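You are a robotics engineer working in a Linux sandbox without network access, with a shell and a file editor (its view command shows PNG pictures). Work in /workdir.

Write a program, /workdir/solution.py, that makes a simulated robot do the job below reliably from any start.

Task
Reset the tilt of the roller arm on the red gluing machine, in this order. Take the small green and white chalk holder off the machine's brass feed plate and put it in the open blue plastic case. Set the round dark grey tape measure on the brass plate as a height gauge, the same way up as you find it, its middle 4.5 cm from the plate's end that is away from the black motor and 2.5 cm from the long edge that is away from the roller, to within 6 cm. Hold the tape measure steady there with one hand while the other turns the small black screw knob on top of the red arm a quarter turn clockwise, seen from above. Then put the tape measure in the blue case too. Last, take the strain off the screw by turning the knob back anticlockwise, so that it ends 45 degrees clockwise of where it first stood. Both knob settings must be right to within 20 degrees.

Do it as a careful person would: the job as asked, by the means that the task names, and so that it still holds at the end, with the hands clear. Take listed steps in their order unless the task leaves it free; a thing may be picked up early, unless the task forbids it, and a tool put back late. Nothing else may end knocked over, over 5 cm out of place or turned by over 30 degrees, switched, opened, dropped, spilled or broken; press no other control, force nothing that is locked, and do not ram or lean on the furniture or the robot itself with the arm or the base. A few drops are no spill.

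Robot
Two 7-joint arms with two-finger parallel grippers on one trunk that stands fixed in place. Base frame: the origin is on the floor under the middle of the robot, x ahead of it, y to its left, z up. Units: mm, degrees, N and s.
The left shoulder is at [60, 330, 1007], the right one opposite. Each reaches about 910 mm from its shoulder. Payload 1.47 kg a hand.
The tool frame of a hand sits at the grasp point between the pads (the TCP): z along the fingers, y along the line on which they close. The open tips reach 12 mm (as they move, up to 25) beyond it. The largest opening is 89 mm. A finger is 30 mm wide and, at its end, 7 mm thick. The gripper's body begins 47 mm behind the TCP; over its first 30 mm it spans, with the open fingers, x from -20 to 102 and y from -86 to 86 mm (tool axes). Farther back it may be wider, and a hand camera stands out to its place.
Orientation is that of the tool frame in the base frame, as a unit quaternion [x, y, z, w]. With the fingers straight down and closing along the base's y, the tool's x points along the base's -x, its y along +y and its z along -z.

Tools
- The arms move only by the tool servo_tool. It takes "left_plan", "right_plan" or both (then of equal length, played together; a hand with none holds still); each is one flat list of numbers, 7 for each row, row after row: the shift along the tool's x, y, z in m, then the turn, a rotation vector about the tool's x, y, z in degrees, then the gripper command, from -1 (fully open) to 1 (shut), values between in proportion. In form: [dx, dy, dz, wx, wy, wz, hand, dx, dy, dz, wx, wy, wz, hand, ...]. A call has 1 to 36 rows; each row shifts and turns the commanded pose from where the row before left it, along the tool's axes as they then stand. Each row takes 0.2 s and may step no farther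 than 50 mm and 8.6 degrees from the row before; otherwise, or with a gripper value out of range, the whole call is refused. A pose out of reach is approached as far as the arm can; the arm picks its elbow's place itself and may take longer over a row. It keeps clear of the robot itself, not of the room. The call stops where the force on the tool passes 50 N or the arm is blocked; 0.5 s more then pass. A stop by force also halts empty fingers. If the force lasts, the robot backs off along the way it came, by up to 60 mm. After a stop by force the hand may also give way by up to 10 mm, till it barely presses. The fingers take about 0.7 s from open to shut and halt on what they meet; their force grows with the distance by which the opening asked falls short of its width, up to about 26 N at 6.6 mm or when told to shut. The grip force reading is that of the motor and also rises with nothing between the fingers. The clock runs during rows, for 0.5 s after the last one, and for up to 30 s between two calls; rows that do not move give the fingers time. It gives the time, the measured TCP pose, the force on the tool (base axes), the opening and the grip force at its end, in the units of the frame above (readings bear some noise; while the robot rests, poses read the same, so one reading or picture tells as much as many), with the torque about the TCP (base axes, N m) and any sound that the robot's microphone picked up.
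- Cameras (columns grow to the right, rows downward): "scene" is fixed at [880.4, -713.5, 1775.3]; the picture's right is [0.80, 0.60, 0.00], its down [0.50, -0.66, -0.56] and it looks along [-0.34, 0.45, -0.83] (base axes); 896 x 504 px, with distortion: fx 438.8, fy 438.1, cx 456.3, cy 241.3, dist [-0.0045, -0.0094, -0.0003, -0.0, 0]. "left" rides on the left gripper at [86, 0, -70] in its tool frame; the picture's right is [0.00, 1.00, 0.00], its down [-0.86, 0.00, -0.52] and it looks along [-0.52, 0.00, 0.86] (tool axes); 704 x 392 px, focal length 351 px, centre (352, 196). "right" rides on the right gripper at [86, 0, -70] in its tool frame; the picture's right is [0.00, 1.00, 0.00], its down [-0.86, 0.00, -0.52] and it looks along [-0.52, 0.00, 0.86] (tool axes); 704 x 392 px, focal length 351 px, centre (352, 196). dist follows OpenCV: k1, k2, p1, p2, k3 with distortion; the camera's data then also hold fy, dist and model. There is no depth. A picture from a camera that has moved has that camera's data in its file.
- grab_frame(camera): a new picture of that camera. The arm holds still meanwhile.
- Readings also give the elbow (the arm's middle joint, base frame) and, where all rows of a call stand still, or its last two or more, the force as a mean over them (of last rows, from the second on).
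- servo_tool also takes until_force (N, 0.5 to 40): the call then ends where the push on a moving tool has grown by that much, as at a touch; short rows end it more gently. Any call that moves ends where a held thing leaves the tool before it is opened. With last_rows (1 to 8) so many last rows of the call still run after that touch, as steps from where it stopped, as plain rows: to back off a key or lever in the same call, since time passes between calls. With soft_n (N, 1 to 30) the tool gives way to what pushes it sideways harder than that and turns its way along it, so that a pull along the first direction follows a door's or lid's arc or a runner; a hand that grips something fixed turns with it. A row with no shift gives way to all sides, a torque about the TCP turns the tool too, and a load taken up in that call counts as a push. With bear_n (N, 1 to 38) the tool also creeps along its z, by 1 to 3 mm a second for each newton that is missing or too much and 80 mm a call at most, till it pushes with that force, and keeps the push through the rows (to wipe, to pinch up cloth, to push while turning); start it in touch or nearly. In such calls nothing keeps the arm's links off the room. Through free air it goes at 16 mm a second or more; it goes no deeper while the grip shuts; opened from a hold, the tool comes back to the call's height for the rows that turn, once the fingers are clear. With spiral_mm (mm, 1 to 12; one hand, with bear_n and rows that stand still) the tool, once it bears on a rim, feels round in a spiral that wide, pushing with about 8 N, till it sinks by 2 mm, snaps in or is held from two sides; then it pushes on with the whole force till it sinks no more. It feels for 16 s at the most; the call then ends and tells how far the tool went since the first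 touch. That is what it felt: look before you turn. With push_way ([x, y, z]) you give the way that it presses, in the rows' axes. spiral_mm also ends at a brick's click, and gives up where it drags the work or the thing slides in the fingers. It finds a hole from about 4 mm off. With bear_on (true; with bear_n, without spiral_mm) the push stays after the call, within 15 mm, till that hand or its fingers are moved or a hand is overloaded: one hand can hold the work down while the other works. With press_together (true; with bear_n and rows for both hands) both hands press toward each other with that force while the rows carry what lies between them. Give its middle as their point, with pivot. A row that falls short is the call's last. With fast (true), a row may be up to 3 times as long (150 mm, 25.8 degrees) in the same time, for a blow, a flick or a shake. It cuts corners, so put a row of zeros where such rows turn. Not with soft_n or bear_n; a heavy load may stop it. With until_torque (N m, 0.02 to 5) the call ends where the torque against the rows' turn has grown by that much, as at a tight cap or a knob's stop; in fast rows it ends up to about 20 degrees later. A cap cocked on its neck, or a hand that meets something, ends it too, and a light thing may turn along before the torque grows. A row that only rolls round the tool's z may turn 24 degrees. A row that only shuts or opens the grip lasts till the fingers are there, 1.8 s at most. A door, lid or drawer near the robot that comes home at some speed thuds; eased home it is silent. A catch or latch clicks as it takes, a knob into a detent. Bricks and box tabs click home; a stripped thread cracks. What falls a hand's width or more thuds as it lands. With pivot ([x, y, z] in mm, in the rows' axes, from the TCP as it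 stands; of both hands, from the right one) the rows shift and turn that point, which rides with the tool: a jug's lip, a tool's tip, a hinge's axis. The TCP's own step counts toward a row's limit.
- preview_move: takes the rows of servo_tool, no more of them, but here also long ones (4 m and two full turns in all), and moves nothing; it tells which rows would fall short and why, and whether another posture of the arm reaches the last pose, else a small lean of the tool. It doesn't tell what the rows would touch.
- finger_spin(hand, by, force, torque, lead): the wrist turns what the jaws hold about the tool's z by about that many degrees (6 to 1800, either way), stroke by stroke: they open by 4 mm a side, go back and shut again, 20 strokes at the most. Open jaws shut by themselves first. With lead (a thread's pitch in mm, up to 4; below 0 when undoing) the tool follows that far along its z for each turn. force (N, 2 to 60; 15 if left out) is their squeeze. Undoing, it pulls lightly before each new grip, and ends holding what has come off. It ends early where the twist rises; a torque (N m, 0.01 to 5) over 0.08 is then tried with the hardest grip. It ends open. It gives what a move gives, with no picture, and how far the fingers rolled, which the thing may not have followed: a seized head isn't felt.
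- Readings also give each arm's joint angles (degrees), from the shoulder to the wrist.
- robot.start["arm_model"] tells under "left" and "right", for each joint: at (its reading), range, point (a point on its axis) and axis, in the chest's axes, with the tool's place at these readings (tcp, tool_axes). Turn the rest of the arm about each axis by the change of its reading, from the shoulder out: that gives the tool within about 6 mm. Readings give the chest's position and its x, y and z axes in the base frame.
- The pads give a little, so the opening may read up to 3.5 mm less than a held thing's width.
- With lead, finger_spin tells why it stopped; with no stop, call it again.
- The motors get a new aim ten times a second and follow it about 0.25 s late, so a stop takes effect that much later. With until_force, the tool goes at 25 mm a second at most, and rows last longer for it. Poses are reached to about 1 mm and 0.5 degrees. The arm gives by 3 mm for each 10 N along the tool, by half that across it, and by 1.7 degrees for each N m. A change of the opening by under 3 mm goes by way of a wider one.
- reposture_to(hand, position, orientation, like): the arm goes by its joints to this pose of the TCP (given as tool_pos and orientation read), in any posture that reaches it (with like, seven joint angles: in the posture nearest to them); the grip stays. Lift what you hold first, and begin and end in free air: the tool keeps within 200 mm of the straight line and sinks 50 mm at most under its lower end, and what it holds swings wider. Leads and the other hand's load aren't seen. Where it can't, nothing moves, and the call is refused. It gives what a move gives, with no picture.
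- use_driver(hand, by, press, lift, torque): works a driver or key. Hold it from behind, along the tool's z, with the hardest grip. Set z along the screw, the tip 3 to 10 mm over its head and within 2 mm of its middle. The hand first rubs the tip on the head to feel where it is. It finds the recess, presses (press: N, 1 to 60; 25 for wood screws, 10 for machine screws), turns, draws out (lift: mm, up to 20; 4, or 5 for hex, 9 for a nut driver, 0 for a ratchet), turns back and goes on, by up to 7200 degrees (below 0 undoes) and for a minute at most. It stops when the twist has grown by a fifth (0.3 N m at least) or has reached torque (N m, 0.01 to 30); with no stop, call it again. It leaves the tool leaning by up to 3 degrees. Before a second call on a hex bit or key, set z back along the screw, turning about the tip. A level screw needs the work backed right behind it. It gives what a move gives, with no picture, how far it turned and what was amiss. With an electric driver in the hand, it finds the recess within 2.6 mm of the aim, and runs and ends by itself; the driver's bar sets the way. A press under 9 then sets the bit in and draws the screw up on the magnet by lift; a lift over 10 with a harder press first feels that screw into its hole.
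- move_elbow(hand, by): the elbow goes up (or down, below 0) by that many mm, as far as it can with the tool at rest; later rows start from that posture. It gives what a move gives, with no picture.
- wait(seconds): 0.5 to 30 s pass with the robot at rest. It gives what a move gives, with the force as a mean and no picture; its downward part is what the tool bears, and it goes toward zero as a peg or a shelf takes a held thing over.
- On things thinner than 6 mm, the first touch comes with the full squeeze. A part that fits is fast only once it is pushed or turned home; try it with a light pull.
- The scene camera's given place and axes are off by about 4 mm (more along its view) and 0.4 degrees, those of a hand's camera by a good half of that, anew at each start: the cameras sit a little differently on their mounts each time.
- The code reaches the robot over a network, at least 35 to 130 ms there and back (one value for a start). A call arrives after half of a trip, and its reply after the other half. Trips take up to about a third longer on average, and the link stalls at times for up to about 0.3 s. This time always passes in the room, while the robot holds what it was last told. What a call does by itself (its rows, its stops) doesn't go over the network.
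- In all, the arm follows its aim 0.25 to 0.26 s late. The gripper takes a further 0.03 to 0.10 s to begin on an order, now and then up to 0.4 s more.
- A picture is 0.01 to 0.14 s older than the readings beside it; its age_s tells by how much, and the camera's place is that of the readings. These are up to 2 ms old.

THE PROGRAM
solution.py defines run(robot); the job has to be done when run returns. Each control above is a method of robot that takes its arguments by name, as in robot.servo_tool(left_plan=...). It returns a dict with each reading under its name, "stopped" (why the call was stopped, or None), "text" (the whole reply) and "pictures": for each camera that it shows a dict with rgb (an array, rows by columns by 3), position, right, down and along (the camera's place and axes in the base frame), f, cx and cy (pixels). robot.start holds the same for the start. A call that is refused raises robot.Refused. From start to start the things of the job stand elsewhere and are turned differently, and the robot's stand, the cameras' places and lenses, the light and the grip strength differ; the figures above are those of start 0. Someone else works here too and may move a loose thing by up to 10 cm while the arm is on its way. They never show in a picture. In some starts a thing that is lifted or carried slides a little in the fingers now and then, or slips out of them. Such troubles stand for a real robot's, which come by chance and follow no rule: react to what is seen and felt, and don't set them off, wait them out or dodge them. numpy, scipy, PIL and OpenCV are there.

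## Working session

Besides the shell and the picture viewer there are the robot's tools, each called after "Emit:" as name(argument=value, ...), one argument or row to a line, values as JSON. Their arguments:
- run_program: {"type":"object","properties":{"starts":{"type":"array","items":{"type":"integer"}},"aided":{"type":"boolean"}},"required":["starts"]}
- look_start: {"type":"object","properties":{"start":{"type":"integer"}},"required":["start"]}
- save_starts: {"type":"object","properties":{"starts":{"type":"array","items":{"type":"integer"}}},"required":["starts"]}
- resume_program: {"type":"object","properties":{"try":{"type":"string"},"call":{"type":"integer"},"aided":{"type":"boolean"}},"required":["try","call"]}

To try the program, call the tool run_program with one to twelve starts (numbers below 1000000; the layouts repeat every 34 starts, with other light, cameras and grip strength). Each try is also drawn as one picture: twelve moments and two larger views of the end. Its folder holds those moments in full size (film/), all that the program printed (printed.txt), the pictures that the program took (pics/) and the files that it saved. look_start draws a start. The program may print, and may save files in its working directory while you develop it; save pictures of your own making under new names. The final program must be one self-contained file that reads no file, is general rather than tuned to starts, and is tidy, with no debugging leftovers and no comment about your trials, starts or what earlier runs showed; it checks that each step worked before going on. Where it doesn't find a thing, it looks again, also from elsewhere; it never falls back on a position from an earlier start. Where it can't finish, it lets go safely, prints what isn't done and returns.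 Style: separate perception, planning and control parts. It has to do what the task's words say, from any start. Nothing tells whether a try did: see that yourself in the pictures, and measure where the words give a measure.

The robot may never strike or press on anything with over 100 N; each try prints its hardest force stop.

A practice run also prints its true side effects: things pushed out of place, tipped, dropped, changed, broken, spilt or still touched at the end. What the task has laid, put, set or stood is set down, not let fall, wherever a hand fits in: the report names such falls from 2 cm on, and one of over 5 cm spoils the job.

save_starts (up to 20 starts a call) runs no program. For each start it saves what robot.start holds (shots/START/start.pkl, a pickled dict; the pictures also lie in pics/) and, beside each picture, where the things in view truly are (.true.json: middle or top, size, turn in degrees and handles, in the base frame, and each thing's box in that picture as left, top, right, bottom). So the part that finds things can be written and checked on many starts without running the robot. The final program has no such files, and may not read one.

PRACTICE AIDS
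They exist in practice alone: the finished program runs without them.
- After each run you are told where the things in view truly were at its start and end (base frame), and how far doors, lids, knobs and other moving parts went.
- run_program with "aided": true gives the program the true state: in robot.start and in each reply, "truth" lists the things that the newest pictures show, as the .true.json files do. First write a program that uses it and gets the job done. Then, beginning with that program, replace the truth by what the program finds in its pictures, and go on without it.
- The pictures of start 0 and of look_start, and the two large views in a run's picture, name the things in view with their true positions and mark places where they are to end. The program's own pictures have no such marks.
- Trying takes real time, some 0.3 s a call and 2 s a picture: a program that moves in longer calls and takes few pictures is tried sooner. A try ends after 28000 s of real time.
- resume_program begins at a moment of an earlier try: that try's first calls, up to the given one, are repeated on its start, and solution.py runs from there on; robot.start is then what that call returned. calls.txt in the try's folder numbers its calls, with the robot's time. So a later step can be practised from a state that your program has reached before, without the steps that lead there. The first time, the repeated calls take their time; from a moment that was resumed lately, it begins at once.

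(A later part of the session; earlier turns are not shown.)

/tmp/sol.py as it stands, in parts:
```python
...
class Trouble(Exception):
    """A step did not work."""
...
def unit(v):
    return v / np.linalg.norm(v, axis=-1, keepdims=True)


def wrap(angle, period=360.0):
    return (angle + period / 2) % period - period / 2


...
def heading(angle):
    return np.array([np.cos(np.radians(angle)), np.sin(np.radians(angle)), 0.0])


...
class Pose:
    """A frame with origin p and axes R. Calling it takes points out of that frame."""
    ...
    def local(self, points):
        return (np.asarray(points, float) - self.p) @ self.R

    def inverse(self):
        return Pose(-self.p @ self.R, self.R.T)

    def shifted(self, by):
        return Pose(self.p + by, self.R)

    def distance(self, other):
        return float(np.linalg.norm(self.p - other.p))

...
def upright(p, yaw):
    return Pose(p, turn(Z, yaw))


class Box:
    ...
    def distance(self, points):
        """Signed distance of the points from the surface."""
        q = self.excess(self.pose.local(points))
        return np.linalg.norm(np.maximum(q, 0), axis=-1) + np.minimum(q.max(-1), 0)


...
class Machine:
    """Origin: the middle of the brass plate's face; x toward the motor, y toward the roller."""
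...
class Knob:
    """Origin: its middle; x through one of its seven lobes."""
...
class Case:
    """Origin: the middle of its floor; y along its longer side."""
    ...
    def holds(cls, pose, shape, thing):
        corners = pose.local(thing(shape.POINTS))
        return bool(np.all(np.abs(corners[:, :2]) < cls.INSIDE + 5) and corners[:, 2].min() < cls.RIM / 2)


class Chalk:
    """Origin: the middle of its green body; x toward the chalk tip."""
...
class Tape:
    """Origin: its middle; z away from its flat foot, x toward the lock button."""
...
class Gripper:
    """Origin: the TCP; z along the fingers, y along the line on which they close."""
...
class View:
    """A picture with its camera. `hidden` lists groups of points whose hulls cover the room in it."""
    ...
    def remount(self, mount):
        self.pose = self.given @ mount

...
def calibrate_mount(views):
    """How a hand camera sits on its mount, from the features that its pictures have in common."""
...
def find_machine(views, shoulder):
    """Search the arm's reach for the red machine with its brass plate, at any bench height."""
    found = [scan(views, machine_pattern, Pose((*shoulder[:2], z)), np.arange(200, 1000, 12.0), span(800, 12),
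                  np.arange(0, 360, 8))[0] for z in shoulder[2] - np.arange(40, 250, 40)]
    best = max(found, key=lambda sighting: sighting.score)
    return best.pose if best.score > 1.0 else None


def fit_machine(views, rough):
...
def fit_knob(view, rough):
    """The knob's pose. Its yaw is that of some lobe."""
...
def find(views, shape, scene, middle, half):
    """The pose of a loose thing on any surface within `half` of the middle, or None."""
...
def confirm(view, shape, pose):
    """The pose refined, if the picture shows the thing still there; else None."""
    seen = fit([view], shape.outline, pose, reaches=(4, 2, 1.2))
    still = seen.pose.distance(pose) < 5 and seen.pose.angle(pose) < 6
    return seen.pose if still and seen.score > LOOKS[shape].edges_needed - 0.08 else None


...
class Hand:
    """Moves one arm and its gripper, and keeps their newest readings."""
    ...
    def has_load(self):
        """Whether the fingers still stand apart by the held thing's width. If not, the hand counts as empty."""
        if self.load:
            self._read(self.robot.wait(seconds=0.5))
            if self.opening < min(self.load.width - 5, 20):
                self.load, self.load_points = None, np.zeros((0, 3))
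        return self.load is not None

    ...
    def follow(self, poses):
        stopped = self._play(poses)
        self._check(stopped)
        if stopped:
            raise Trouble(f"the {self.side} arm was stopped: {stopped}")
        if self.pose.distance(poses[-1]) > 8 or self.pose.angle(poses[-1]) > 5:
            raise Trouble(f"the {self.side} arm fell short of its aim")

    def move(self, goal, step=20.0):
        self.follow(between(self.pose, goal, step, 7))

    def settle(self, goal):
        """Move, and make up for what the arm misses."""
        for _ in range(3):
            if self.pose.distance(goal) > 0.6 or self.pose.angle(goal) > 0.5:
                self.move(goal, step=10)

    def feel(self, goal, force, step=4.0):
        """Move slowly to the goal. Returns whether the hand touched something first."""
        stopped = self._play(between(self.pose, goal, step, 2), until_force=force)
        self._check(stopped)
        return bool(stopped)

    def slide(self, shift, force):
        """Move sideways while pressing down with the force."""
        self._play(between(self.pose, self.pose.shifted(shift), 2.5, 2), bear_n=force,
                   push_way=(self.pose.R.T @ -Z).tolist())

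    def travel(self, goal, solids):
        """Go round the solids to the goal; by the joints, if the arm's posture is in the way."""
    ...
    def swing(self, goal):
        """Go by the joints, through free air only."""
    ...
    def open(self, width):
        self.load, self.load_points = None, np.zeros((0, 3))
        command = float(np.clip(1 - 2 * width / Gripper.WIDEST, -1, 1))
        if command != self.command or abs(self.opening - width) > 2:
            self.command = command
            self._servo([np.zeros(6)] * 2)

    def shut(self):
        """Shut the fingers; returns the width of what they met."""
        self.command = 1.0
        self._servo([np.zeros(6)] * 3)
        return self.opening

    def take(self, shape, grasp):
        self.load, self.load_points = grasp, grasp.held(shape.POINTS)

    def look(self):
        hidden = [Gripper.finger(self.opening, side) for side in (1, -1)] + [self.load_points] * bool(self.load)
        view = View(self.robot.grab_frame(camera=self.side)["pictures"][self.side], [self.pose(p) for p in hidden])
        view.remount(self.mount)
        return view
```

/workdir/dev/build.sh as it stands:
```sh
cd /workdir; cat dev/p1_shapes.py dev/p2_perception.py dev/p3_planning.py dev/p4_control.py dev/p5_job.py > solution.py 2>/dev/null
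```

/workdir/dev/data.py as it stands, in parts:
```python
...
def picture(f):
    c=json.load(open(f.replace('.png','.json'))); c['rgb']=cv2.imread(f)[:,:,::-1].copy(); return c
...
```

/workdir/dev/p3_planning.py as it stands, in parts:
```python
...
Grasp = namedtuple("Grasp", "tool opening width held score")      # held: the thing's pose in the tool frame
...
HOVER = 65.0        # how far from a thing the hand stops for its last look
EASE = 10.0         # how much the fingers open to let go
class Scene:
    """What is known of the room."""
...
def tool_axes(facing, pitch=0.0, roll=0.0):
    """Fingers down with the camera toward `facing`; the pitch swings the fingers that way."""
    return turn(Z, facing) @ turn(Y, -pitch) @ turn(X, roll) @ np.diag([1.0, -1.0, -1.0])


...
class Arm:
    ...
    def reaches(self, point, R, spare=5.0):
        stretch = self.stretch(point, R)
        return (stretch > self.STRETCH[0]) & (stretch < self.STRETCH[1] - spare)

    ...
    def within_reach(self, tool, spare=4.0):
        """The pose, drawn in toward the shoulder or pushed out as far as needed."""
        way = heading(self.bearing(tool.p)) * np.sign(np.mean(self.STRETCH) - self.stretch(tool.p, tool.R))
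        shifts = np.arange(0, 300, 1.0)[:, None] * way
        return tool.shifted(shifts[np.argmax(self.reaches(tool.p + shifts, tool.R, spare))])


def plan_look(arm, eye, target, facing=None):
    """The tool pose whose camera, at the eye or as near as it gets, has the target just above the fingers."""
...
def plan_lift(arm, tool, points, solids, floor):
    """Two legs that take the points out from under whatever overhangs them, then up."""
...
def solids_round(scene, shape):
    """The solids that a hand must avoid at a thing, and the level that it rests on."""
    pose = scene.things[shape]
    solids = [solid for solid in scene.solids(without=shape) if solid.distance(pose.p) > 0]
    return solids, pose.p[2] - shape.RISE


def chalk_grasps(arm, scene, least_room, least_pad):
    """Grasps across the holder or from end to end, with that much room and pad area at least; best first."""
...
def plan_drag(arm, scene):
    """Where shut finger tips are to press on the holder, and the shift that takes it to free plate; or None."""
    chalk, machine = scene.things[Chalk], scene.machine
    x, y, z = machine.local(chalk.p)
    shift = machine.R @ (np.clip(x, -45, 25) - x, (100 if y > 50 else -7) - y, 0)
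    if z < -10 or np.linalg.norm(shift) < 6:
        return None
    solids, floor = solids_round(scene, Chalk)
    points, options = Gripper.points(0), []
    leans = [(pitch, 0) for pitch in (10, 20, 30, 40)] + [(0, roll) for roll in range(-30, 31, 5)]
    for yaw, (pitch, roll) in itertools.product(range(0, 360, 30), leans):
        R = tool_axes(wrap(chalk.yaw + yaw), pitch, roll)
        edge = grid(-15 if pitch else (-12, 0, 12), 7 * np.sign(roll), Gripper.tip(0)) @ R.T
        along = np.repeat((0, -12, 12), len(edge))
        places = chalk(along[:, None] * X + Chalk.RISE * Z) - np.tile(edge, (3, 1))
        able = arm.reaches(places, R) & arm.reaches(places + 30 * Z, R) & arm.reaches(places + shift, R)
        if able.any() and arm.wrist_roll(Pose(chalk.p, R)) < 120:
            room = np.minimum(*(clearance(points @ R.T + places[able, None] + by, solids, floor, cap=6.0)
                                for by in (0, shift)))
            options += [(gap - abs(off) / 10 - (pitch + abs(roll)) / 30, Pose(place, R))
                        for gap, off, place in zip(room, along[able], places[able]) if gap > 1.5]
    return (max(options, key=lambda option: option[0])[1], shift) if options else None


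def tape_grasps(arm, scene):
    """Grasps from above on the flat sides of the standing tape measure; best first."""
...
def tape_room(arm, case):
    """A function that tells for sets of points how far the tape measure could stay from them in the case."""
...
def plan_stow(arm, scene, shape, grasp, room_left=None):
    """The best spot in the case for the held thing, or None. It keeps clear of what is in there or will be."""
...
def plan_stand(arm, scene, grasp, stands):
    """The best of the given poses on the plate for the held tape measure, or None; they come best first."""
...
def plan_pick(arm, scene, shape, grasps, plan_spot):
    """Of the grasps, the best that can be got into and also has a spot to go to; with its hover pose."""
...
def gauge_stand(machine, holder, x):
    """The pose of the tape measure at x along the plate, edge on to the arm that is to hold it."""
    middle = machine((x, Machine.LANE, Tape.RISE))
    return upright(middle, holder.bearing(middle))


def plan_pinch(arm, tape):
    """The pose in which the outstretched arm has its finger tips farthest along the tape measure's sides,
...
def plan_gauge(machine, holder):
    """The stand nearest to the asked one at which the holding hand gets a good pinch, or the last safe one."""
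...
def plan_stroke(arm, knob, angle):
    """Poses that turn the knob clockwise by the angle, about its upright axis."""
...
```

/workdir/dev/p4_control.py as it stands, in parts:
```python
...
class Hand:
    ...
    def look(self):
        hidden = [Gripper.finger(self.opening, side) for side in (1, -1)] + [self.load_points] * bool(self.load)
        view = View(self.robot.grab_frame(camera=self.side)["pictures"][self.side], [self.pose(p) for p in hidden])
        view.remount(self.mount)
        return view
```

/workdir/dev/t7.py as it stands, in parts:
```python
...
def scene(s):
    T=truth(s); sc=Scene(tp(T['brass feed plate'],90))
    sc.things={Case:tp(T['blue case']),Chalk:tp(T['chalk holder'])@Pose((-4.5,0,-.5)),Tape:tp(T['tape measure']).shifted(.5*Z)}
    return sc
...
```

```bash
cd /workdir; python - <<'EOF'
s=open('dev/p3_planning.py').read()
s=s.replace("(100 if y > 50 else -7) - y","(max(y, 103) if y > 50 else -7) - y")
open('dev/p3_planning.py','w').write(s)
s=open('dev/t7.py').read().replace("4.5,90","4.5,75")
open('dev/t7.py','w').write(s)
EOF
cat > dev/p5_job.py <<'EOF'
# ======================================================================================================
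# The job
# ======================================================================================================

class Job:
    # Overviews of the right arm's reach: bearing, and distances of the camera and its target from the shoulder.
    SWEEP = ((-10, 600, 740), (18, 470, 470), (38, 570, 700))
    WIDER_SWEEP = ((-45, 560, 680), (-15, 470, 470), (10, 600, 760), (60, 520, 600))
    # Close views of the machine: camera position in its frame, and which way is up in the picture.
    MACHINE_VIEWS = (((20, -20, 340), 35), ((-30, -50, 340), 95), ((-170, -150, 300), 55), ((0, 90, 340), -10))

    def __init__(self, robot):
        self.robot, self.left, self.right = robot, Hand(robot, "left"), Hand(robot, "right")
        self.scene = None
        self.knob, self.knob_turn = None, 0.0

    def solids(self, without=None):
        if self.scene:
            return self.scene.solids(without)
        return [Box(Pose(), (-2000, 2000), (-2000, 2000), (0, self.right.arm.shoulder[2]))]

    # ---- Looking

    def look_from(self, eye, target, facing=None):
        self.right.travel(plan_look(self.right.arm, eye, target, facing), self.solids())
        if not self.right.load:
            self.right.open(Gripper.WIDEST)
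        return self.right.look()

    def sweep(self, sectors):
        shoulder = self.right.arm.shoulder
        return [self.look_from(shoulder + near * heading(bearing) + 330 * Z, shoulder + far * heading(bearing) - 250 * Z)
                for bearing, near, far in sectors]

    def survey(self):
        """Find the machine, calibrate the right hand's camera on the way, and note the loose things."""
        self.left.swing(self.rest(self.left))
        self.right.swing(self.rest(self.right))
        shoulder, fixed = self.right.arm.shoulder, View(self.robot.start["pictures"]["scene"])
        wide = self.sweep(self.SWEEP)
        rough = find_machine(wide + [fixed], shoulder)
        if not rough:
            wide += self.sweep(self.WIDER_SWEEP)
            rough = find_machine(wide, shoulder)
        if not rough:
            raise Trouble("the machine was not found")
        close = [self.look_from(rough(eye), rough((40, 20, 0)), wrap(rough.yaw + up)) for eye, up in self.MACHINE_VIEWS]
        self.right.mount = calibrate_mount(wide + close)
        for view in wide + close:
            view.remount(self.right.mount)
        machine = fit_machine(close, rough)
        if machine.score < 0.5:
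            raise Trouble("the machine was not made out clearly")
        self.scene = Scene(machine.pose)
        self.note(wide, Case)
        self.note(wide, Tape)
        self.note(close, Chalk, machine.pose.p, 150)

    def note(self, views, shape, middle=None, half=450):
        """Search the pictures for a thing, by default all over the table, and keep its pose."""
        middle = self.right.arm.shoulder + 550 * heading(20) if middle is None else middle
        pose = find(views, shape, self.scene, middle, half)
        if pose:
            self.scene.things[shape] = pose
        return pose

    def look_closely(self, shape):
        """Look at a thing from above where it was last seen; if that fails, from both sides of there."""
        place, machine = self.scene.things[shape].p, self.scene.machine
        away = machine.R @ Y * (1 if machine.local(place)[1] > 50 else -1)
        for side in (45, -90, 130):
            view = self.look_from(place + side * away + (300 if shape is Case else 260) * Z, place)
            if self.note([view], shape, place, 160):
                return view
        return None

    def locate(self, shape):
        """Find a thing anew. Returns the close picture that shows it."""
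        view = shape in self.scene.things and self.look_closely(shape)
        for sectors in (self.SWEEP, self.WIDER_SWEEP):
            if not view:
                self.scene.things.pop(shape, None)
                view = self.note(self.sweep(sectors), shape) and self.look_closely(shape)
        if not view:
            raise Trouble(f"{shape.NAME} was not found")
        print(f"{shape.NAME} is at {np.round(self.scene.things[shape].p, 1)}, turned {self.scene.things[shape].yaw:.0f}")
        return view

    # ---- Picking up and setting down

    def grip(self, shape, grasp, hover):
        """Close the right hand on a thing, after a last look at it from the hover pose."""
        hand, back = self.right, hover.p - grasp.tool.p
        hand.open(grasp.opening)
        hand.travel(hover, self.solids())
        seen = confirm(hand.look(), shape, self.scene.things[shape])
        if not seen:
            raise Trouble(f"{shape.NAME} is no longer where it was seen")
        tool = seen @ grasp.held.inverse()
        hand.settle(tool.shifted(back))
        touched = hand.feel(tool.shifted(back / 5), 4.0) or hand.feel(tool, 4.0, step=2)
        if touched and hand.pose.distance(tool) > 3.5:
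            hand.move(tool.shifted(back))
            raise Trouble(f"the fingers met something on the way to {shape.NAME}")
        if touched:
            hand.move(hand.pose.shifted(1.5 * Z))
        if abs(hand.shut() - grasp.width) > 4:
            hand.open(grasp.opening)
            hand.move(tool.shifted(back))
            raise Trouble(f"the fingers did not get hold of {shape.NAME}")
        self.scene.things[shape] = seen
        hand.take(shape, grasp._replace(held=Pose(grasp.held.p + (1, 0, 1) * hand.pose.R.T @ (tool.p - hand.pose.p),
                                                  grasp.held.R)))

    def lift(self, shape):
        hand = self.right
        for leg in plan_lift(hand.arm, hand.pose, hand.points, *solids_round(self.scene, shape)):
            hand.move(leg, step=10)

    def set_down(self, shape, tool):
        """Lower the held thing till it rests, let go and draw the hand up."""
        hand, grasp = self.right, self.right.load
        above = hand.pose.p[2] - tool.p[2]
        touched = above > 14 and hand.feel(tool.shifted(12 * Z), 3.0)
        touched = touched or hand.feel(tool.shifted(-12 * Z), 3.0, step=2)
        if not touched or hand.pose.p[2] > tool.p[2] + 16:
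            hand.move(hand.arm.within_reach(tool.shifted(50 * Z)))
            raise Trouble(f"{shape.NAME} did not come to rest where it should")
        thing = hand.pose @ grasp.held
        hand.open(grasp.width + EASE)
        self.scene.things[shape] = upright(thing.p, thing.yaw)
        hand.move(hand.arm.within_reach(hand.pose.shifted(30 * Z), spare=1), step=8)
        hand.move(hand.arm.within_reach(hand.pose.shifted(45 * Z)))

    def drag_chalk(self):
        """Draw the holder out onto free plate with the finger tips. Returns whether there was a way to."""
        hand, plan = self.right, plan_drag(self.right.arm, self.scene)
        if not plan:
            return False
        tool, shift = plan
        hand.shut()
        hand.travel(hand.arm.within_reach(tool.shifted(HOVER * Z)), self.solids())
        if not confirm(hand.look(), Chalk, self.scene.things[Chalk]):
            raise Trouble(f"{Chalk.NAME} is no longer where it was seen")
        hand.move(tool.shifted(45 * Z) if hand.arm.reaches(tool.p + 45 * Z, tool.R) else tool.shifted(30 * Z))
        touched = hand.feel(tool.shifted(10 * Z), 3.0) or hand.feel(tool.shifted(-4 * Z), 3.0, step=2)
        if touched and hand.pose.distance(tool) < 4:
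            hand.slide(shift, 4.0)
            self.scene.things[Chalk] = self.scene.things[Chalk].shifted(shift)
        hand.move(hand.arm.within_reach(hand.pose.shifted(HOVER * Z)))
        return True

    def fetch_chalk(self, plan_spot):
        arm = self.right.arm
        for drags_left in (2, 1, 0):
            plan = plan_pick(arm, self.scene, Chalk, chalk_grasps(arm, self.scene, 4.5, 75), plan_spot)
            if plan or not drags_left or not self.drag_chalk():
                break
            self.locate(Chalk)
        plan = plan or plan_pick(arm, self.scene, Chalk, chalk_grasps(arm, self.scene, 1.5, 45), plan_spot)
        if not plan:
            raise Trouble(f"there is no room for the fingers at {Chalk.NAME}")
        self.grip(Chalk, *plan)

    def fetch_tape(self, plan_spot):
        arm = self.right.arm
        plan = plan_pick(arm, self.scene, Tape, tape_grasps(arm, self.scene), plan_spot)
        if not plan:
            raise Trouble(f"no grasp of {Tape.NAME} leads to its place")
        self.grip(Tape, *plan)

    # ---- The steps

    def is_stowed(self, shape):
        view = self.locate(shape)
        case, thing = self.scene.things.get(Case), self.scene.things[shape]
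        if case and thing.distance(case) < 160 and not confirm(view, Case, case):
            self.locate(Case)
            self.locate(shape)
        return Case in self.scene.things and Case.holds(self.scene.things[Case], shape, self.scene.things[shape])

    def stow(self, shape):
        """Put a thing in the case."""
        hand, things = self.right, self.scene.things

        def plan_spot(grasp):
            return plan_stow(hand.arm, self.scene, shape, grasp, room_left)

        if hand.load or Case not in things or shape is Tape:
            view = self.locate(Case)
            if shape is Tape:
                self.note([view], Chalk, things[Case].p, 160)
        room_left = tape_room(hand.arm, things[Case]) if shape is Chalk else None
        if not hand.load:
            if self.is_stowed(shape):
                return
            (self.fetch_chalk if shape is Chalk else self.fetch_tape)(plan_spot)
            self.lift(shape)
        spot = plan_spot(hand.load)
        if not spot:
            self.put_aside()
            raise Trouble(f"{shape.NAME} does not go into the case as it is held")
        hand.travel(hand.arm.within_reach(spot.tool.shifted(110 * Z)), self.solids(without=shape))
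        seen = confirm(hand.look(), Case, things[Case])
        if not seen:
            raise Trouble(f"{Case.NAME} is no longer where it was seen")
        tool = seen @ things[Case].inverse() @ spot.tool
        things[Case] = seen
        hand.settle(tool.shifted(45 * Z))
        self.set_down(shape, tool)
        if not self.is_stowed(shape):
            raise Trouble(f"{shape.NAME} did not end in the case")

    def on_plate(self):
        x, y, z = self.scene.machine.local(self.scene.things[Tape].p)
        return abs(z - Tape.RISE) < 5 and np.hypot(x - Machine.GAUGE[0], y - Machine.GAUGE[1]) < 50

    def set_gauge(self):
        """Stand the tape measure on the plate."""
        hand = self.right
        stands = [gauge_stand(self.scene.machine, self.left.arm, Machine.GAUGE[0] - out) for out in (0, 10, 20)]

        def plan_spot(grasp):
            return plan_stand(hand.arm, self.scene, grasp, stands)

        if not hand.load:
            self.locate(Tape)
            if self.on_plate():
                return
            self.fetch_tape(plan_spot)
            self.lift(Tape)
        tool = plan_spot(hand.load).tool
        hand.travel(hand.arm.within_reach(tool.shifted(HOVER * Z)), self.solids(without=Tape))
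        hand.settle(hand.arm.within_reach(tool.shifted(35 * Z)))
        self.set_down(Tape, tool)
        self.locate(Tape)
        if not self.on_plate():
            raise Trouble(f"{Tape.NAME} does not stand in its place")

    def offer_gauge(self):
        """Shift the tape measure along the plate, within the allowance, till the left hand can reach it."""
        hand, stand = self.right, plan_gauge(self.scene.machine, self.left.arm)

        def plan_spot(grasp):
            return plan_stand(hand.arm, self.scene, grasp, [stand])

        for shifts_left in (2, 1, 0):
            tape = self.scene.things[Tape]
            x, y, _ = stand.local(tape.p)
            if self.on_plate() and abs(x) < 3 and abs(y) < 4 and abs(wrap(tape.yaw - stand.yaw, 180)) < 4:
                return
            if not shifts_left:
                raise Trouble(f"{Tape.NAME} does not stand where the left hand can take it")
            self.fetch_tape(plan_spot)
            tool = plan_spot(hand.load).tool
            hand.move(hand.pose.shifted(6 * Z), step=4)
            hand.settle(tool.shifted(6 * Z))
            self.set_down(Tape, tool)
            self.locate(Tape)

    def hold_gauge(self):
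        """Pinch the standing tape measure with the left hand."""
        hand, tape = self.left, self.scene.things[Tape]
        tool, _ = plan_pinch(hand.arm, tape)
        back = -unit(tool.R[:, 2] * (1, 1, 0))
        hand.travel(tool.shifted(90 * back + 30 * Z), self.solids())
        hand.open(54)
        hand.settle(tool.shifted(35 * back))
        if hand.feel(tool.shifted(4 * back), 3.0) or hand.feel(tool, 3.0, step=1) or abs(hand.shut() - 32) > 3:
            self.release_gauge()
            raise Trouble(f"the left hand did not get hold of {Tape.NAME}")
        hand.take(Tape, Grasp(tool, 54, 32.0, tool.inverse() @ tape, 0))

    def release_gauge(self):
        hand = self.left
        hand.open(54)
        hand.move(hand.pose.shifted(-45 * unit(hand.pose.R[:, 2] * (1, 1, 0))), step=6)
        hand.travel(self.rest(hand), self.solids())

    def read_knob(self, expected):
        """Look at the knob and add up how far it has turned clockwise; its lobes repeat, so `expected` decides."""
        rough = self.knob or self.scene.machine @ Pose(Machine.KNOB)
        for side in (-12, -50, 25):
            view = self.look_from(rough.p + side * heading(self.right.arm.bearing(rough.p)) + 205 * Z, rough.p)
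            seen = fit_knob(view, rough)
            if seen:
                if self.knob:
                    self.knob_turn += expected + wrap(self.knob.yaw - seen.yaw - expected, Knob.PERIOD)
                self.knob = seen
                return
        raise Trouble("the knob was not made out")

    def set_knob(self, setting, steadied=False):
        """Turn the knob, stroke by stroke, to so many degrees clockwise of where it first stood."""
        hand = self.right
        for _ in range(8):
            rest = setting - self.knob_turn
            print(f"the knob stands at {self.knob_turn:.1f} degrees")
            if abs(rest) < 5:
                return
            if steadied and not self.left.has_load():
                raise Trouble(f"the left hand lost {Tape.NAME}")
            angle = rest / np.ceil(abs(rest) / 32)
            poses = plan_stroke(hand.arm, self.knob, angle)
            hand.open(64)
            hand.travel(poses[0].shifted(HOVER * Z), self.solids())
            hand.settle(poses[0].shifted(40 * Z))
            try:
                if hand.feel(poses[0], 5.0) or abs(hand.shut() - Knob.WIDTH) > 6:
                    raise Trouble("the fingers did not get hold of the knob")
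                hand.follow(poses[1:])
            finally:
                hand.open(64)
                hand.move(hand.arm.within_reach(hand.pose.shifted(HOVER * Z)), step=12)
                self.read_knob(0.6 * angle)
        raise Trouble("the knob does not follow the hand")

    def gauged_turn(self):
        """The quarter turn, with the left hand on the tape measure throughout."""
        if plan_pinch(self.left.arm, plan_gauge(self.scene.machine, self.left.arm))[1] < 4:
            raise Trouble(f"the left arm is too short to hold {Tape.NAME} on the plate")
        if not self.left.load:
            if self.gauge_in_doubt:
                self.set_gauge()
            self.gauge_in_doubt = True
            self.offer_gauge()
            self.read_knob(0)
            self.hold_gauge()
        self.set_knob(90, steadied=True)
        self.release_gauge()

    gauge_in_doubt = False

    def ease_knob(self):
        self.read_knob(0)
        self.set_knob(45)

    # ---- Running it

    @staticmethod
    def rest(hand):
        """A pose high above everything, in front of the hand's own shoulder."""
        bearing = 35 if hand.side == "left" else -5
        return Pose(hand.arm.shoulder + 380 * heading(bearing) + 190 * Z, tool_axes(bearing, 20))

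    def put_aside(self):
        """Set the held thing down on a free patch of the table."""
        raise Trouble("no free patch")

    def clear_hands(self):
        for hand in (self.left, self.right):
            try:
                if hand.load:
                    self.release_gauge() if hand is self.left else self.put_aside()
                hand.travel(self.rest(hand), self.solids())
                hand.open(Gripper.WIDEST)
            except Trouble as trouble:
                print(f"the {hand.side} hand is not back at rest: {trouble}")

    def run(self):
        steps = [("find the machine", self.survey),
                 ("put the chalk holder in the case", lambda: self.stow(Chalk)),
                 ("set the tape measure on the plate", self.set_gauge),
                 ("hold the tape measure and turn the knob a quarter turn clockwise", self.gauged_turn),
                 ("put the tape measure in the case", lambda: self.stow(Tape)),
                 ("turn the knob back to 45 degrees", self.ease_knob)]
        while steps and self.attempt(*steps[0]):
            steps.pop(0)
        self.clear_hands()
        print("Not done: " + "; ".join(name for name, _ in steps) if steps else "The job is done.")

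    @staticmethod
    def attempt(name, step, tries=5):
        for _ in range(tries):
            try:
                step()
                print(f"Done: {name}")
                return True
            except Trouble as trouble:
                print(f"Trouble: {trouble}")
        return False


def run(robot):
    Job(robot).run()
EOF
sed -i 's/grasp.held.p + (1, 0, 1) \* hand.pose.R.T @ (tool.p - hand.pose.p)/grasp.held.p + (1, 0, 1) * -tool.local(hand.pose.p)/' dev/p5_job.py
sh dev/build.sh; python -c "import solution"; cd dev; O=-c python t7.py 6 12 16 23 31
```

```text
6 DRAG f75 lean10 [-0.  13.9  0. ] c8.8 z5.5 n3 chalk w12 o26 f-46 lean21 s6.8 lift[ 0.  0. 15.] -> f35 lean21 s10.0
12 n2 chalk w12 o26 f-47 lean31 s6.1 lift[ 0.  0. 15.] -> f34 lean31 s10.0
16 n1 chalk w12 o26 f-47 lean31 s5.4 lift[ 0.  0. 15.] -> f36 lean31 s10.0
23 DRAG f45 lean15 [-0.  23.8  0. ] c3.6 z5.5 n3 chalk w12 o26 f-46 lean21 s6.8 lift[ 0.  0. 15.] -> f63 lean21 s9.8
31 n2 chalk w64 o78 f47 lean10 s4.4 lift[-5.8 -3.4 13.4] -> f42 lean10 s9.9
```

Emit:
run_program(
  starts=[0],
)

```text
start 0: the program ran to its end; ended at 415 s after 250 calls; force stops 0; side effects: none; picture: runs/013_start0/film.png
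truly, at the start (base frame, mm): chalk holder middle [798.0, -420.0, 887.0], turned -22.0 degrees; blue case top [685.0, 55.0, 724.0], turned 44.0 degrees; tape measure middle [412.0, -163.0, 753.0], turned 173.0 degrees; brass feed plate top [779.0, -416.0, 881.0], turned -135.0 degrees; roller gap knob middle [883.0, -554.0, 963.0], turned to -0.0 degrees (shut -180.0, open 540.0)
truly, at the end (base frame, mm): chalk holder middle [697.0, 30.0, 729.0], turned 34.0 degrees; blue case top [685.0, 55.0, 724.0], turned 44.0 degrees; tape measure middle [671.0, 62.0, 757.0], turned -146.0 degrees; brass feed plate top [779.0, -416.0, 881.0], turned -135.0 degrees; roller gap knob middle [883.0, -554.0, 963.0], turned to 44.6 degrees (shut -180.0, open 540.0)
truly, parts that move: roller gap knob turns from -180 (shut) to 540 (open) degrees: -0 at the start, -0 to 88.2 on the way, 44.6 at the end; pressure roller turns from 0 (shut) to 360 (open) degrees: 0 at the start, 0 to 0 on the way, -0 at the end; glue roller turns from 0 (shut) to 360 (open) degrees: 0 at the start, 0 to 0 on the way, 0 at the end; glue valve turns from 65 (shut) to 0 (open) degrees: 65 at the start, 65 to 65 on the way, 65 at the end; gap screw slides from -3 (shut) to 7 (open) mm: -0 at the start, -0 to -0 on the way, -0 at the end; pressure arm turns from 0 (shut) to 14 (open) degrees: -0 at the start, -0 to 0.5 on the way, 0.3 at the end
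Done: find the machine
the chalk holder is at [ 793.5 -418.6  886.6], turned -23
the chalk holder is at [ 783.3 -429.   886.6], turned -23
the chalk holder is at [692.1  27.8 725.6], turned 34
Done: put the chalk holder in the case
the tape measure is at [ 412.4 -162.6  753.6], turned 173
the tape measure is at [ 738.8 -394.   914.6], turned 133
Done: set the tape measure on the plate
Trouble: the fingers met something on the way to the tape measure
the tape measure is at [ 738.6 -394.1  914.6], turned 133
Trouble: the fingers met something on the way to the tape measure
the tape measure is at [ 738.3 -394.2  914.6], turned 134
the tape measure is at [ 718.2 -375.3  914.6], turned 133
the tape measure is at [ 710.8 -367.1  914.6], turned 133
the knob stands at 0.0 degrees
the knob stands at 29.2 degrees
the knob stands at 61.4 degrees
the knob stands at 89.0 degrees
Done: hold the tape measure and turn the knob a quarter turn clockwise
the blue case is at [685.1  54.8 724.1], turned 44
the tape measure is at [ 710.9 -368.   914.6], turned 133
the tape measure is at [670.6  62.7 757.6], turned -146
Done: put the tape measure in the case
the knob stands at 88.9 degrees
the knob stands at 66.9 degrees
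the knob stands at 44.2 degrees
Done: turn the knob back to 45 degrees
The job is done.
```

```bash
cd /workdir; ls dev runs; wc -l dev/p*.py solution.py
```

```text
dev:
a.png
b.png
ba.py
btn.py
build.sh
cam.py
crops.py
ctl.py
data.py
e1.py
e2.py
e3.py
e4.py
e5.py
e6.py
kin.py
m0.png
m1.png
m2.png
meas.py
mont.py
mounts.pkl
p1_shapes.py
p2_perception.py
p3_planning.py
p4_control.py
p5_job.py
shape.py
t1.py
t2.py
t3.py
t4.py
t5.py
t6.py
t7.py
tab.py
x1.py
x2.py
x_common.py
z.png

runs:
003_start0
004_start0
005_start0
006_start0
007_start0
008_start12
008_start20
008_start22
008_start23
008_start33
008_start8
009_start22
010_start12
010_start20
010_start23
010_start33
010_start59
010_start8
011_start12
012_start22
012_start23
013_start0
   296 dev/p1_shapes.py
   326 dev/p2_perception.py
   365 dev/p3_planning.py
   126 dev/p4_control.py
   385 dev/p5_job.py
  1498 solution.py
  2996 total
```

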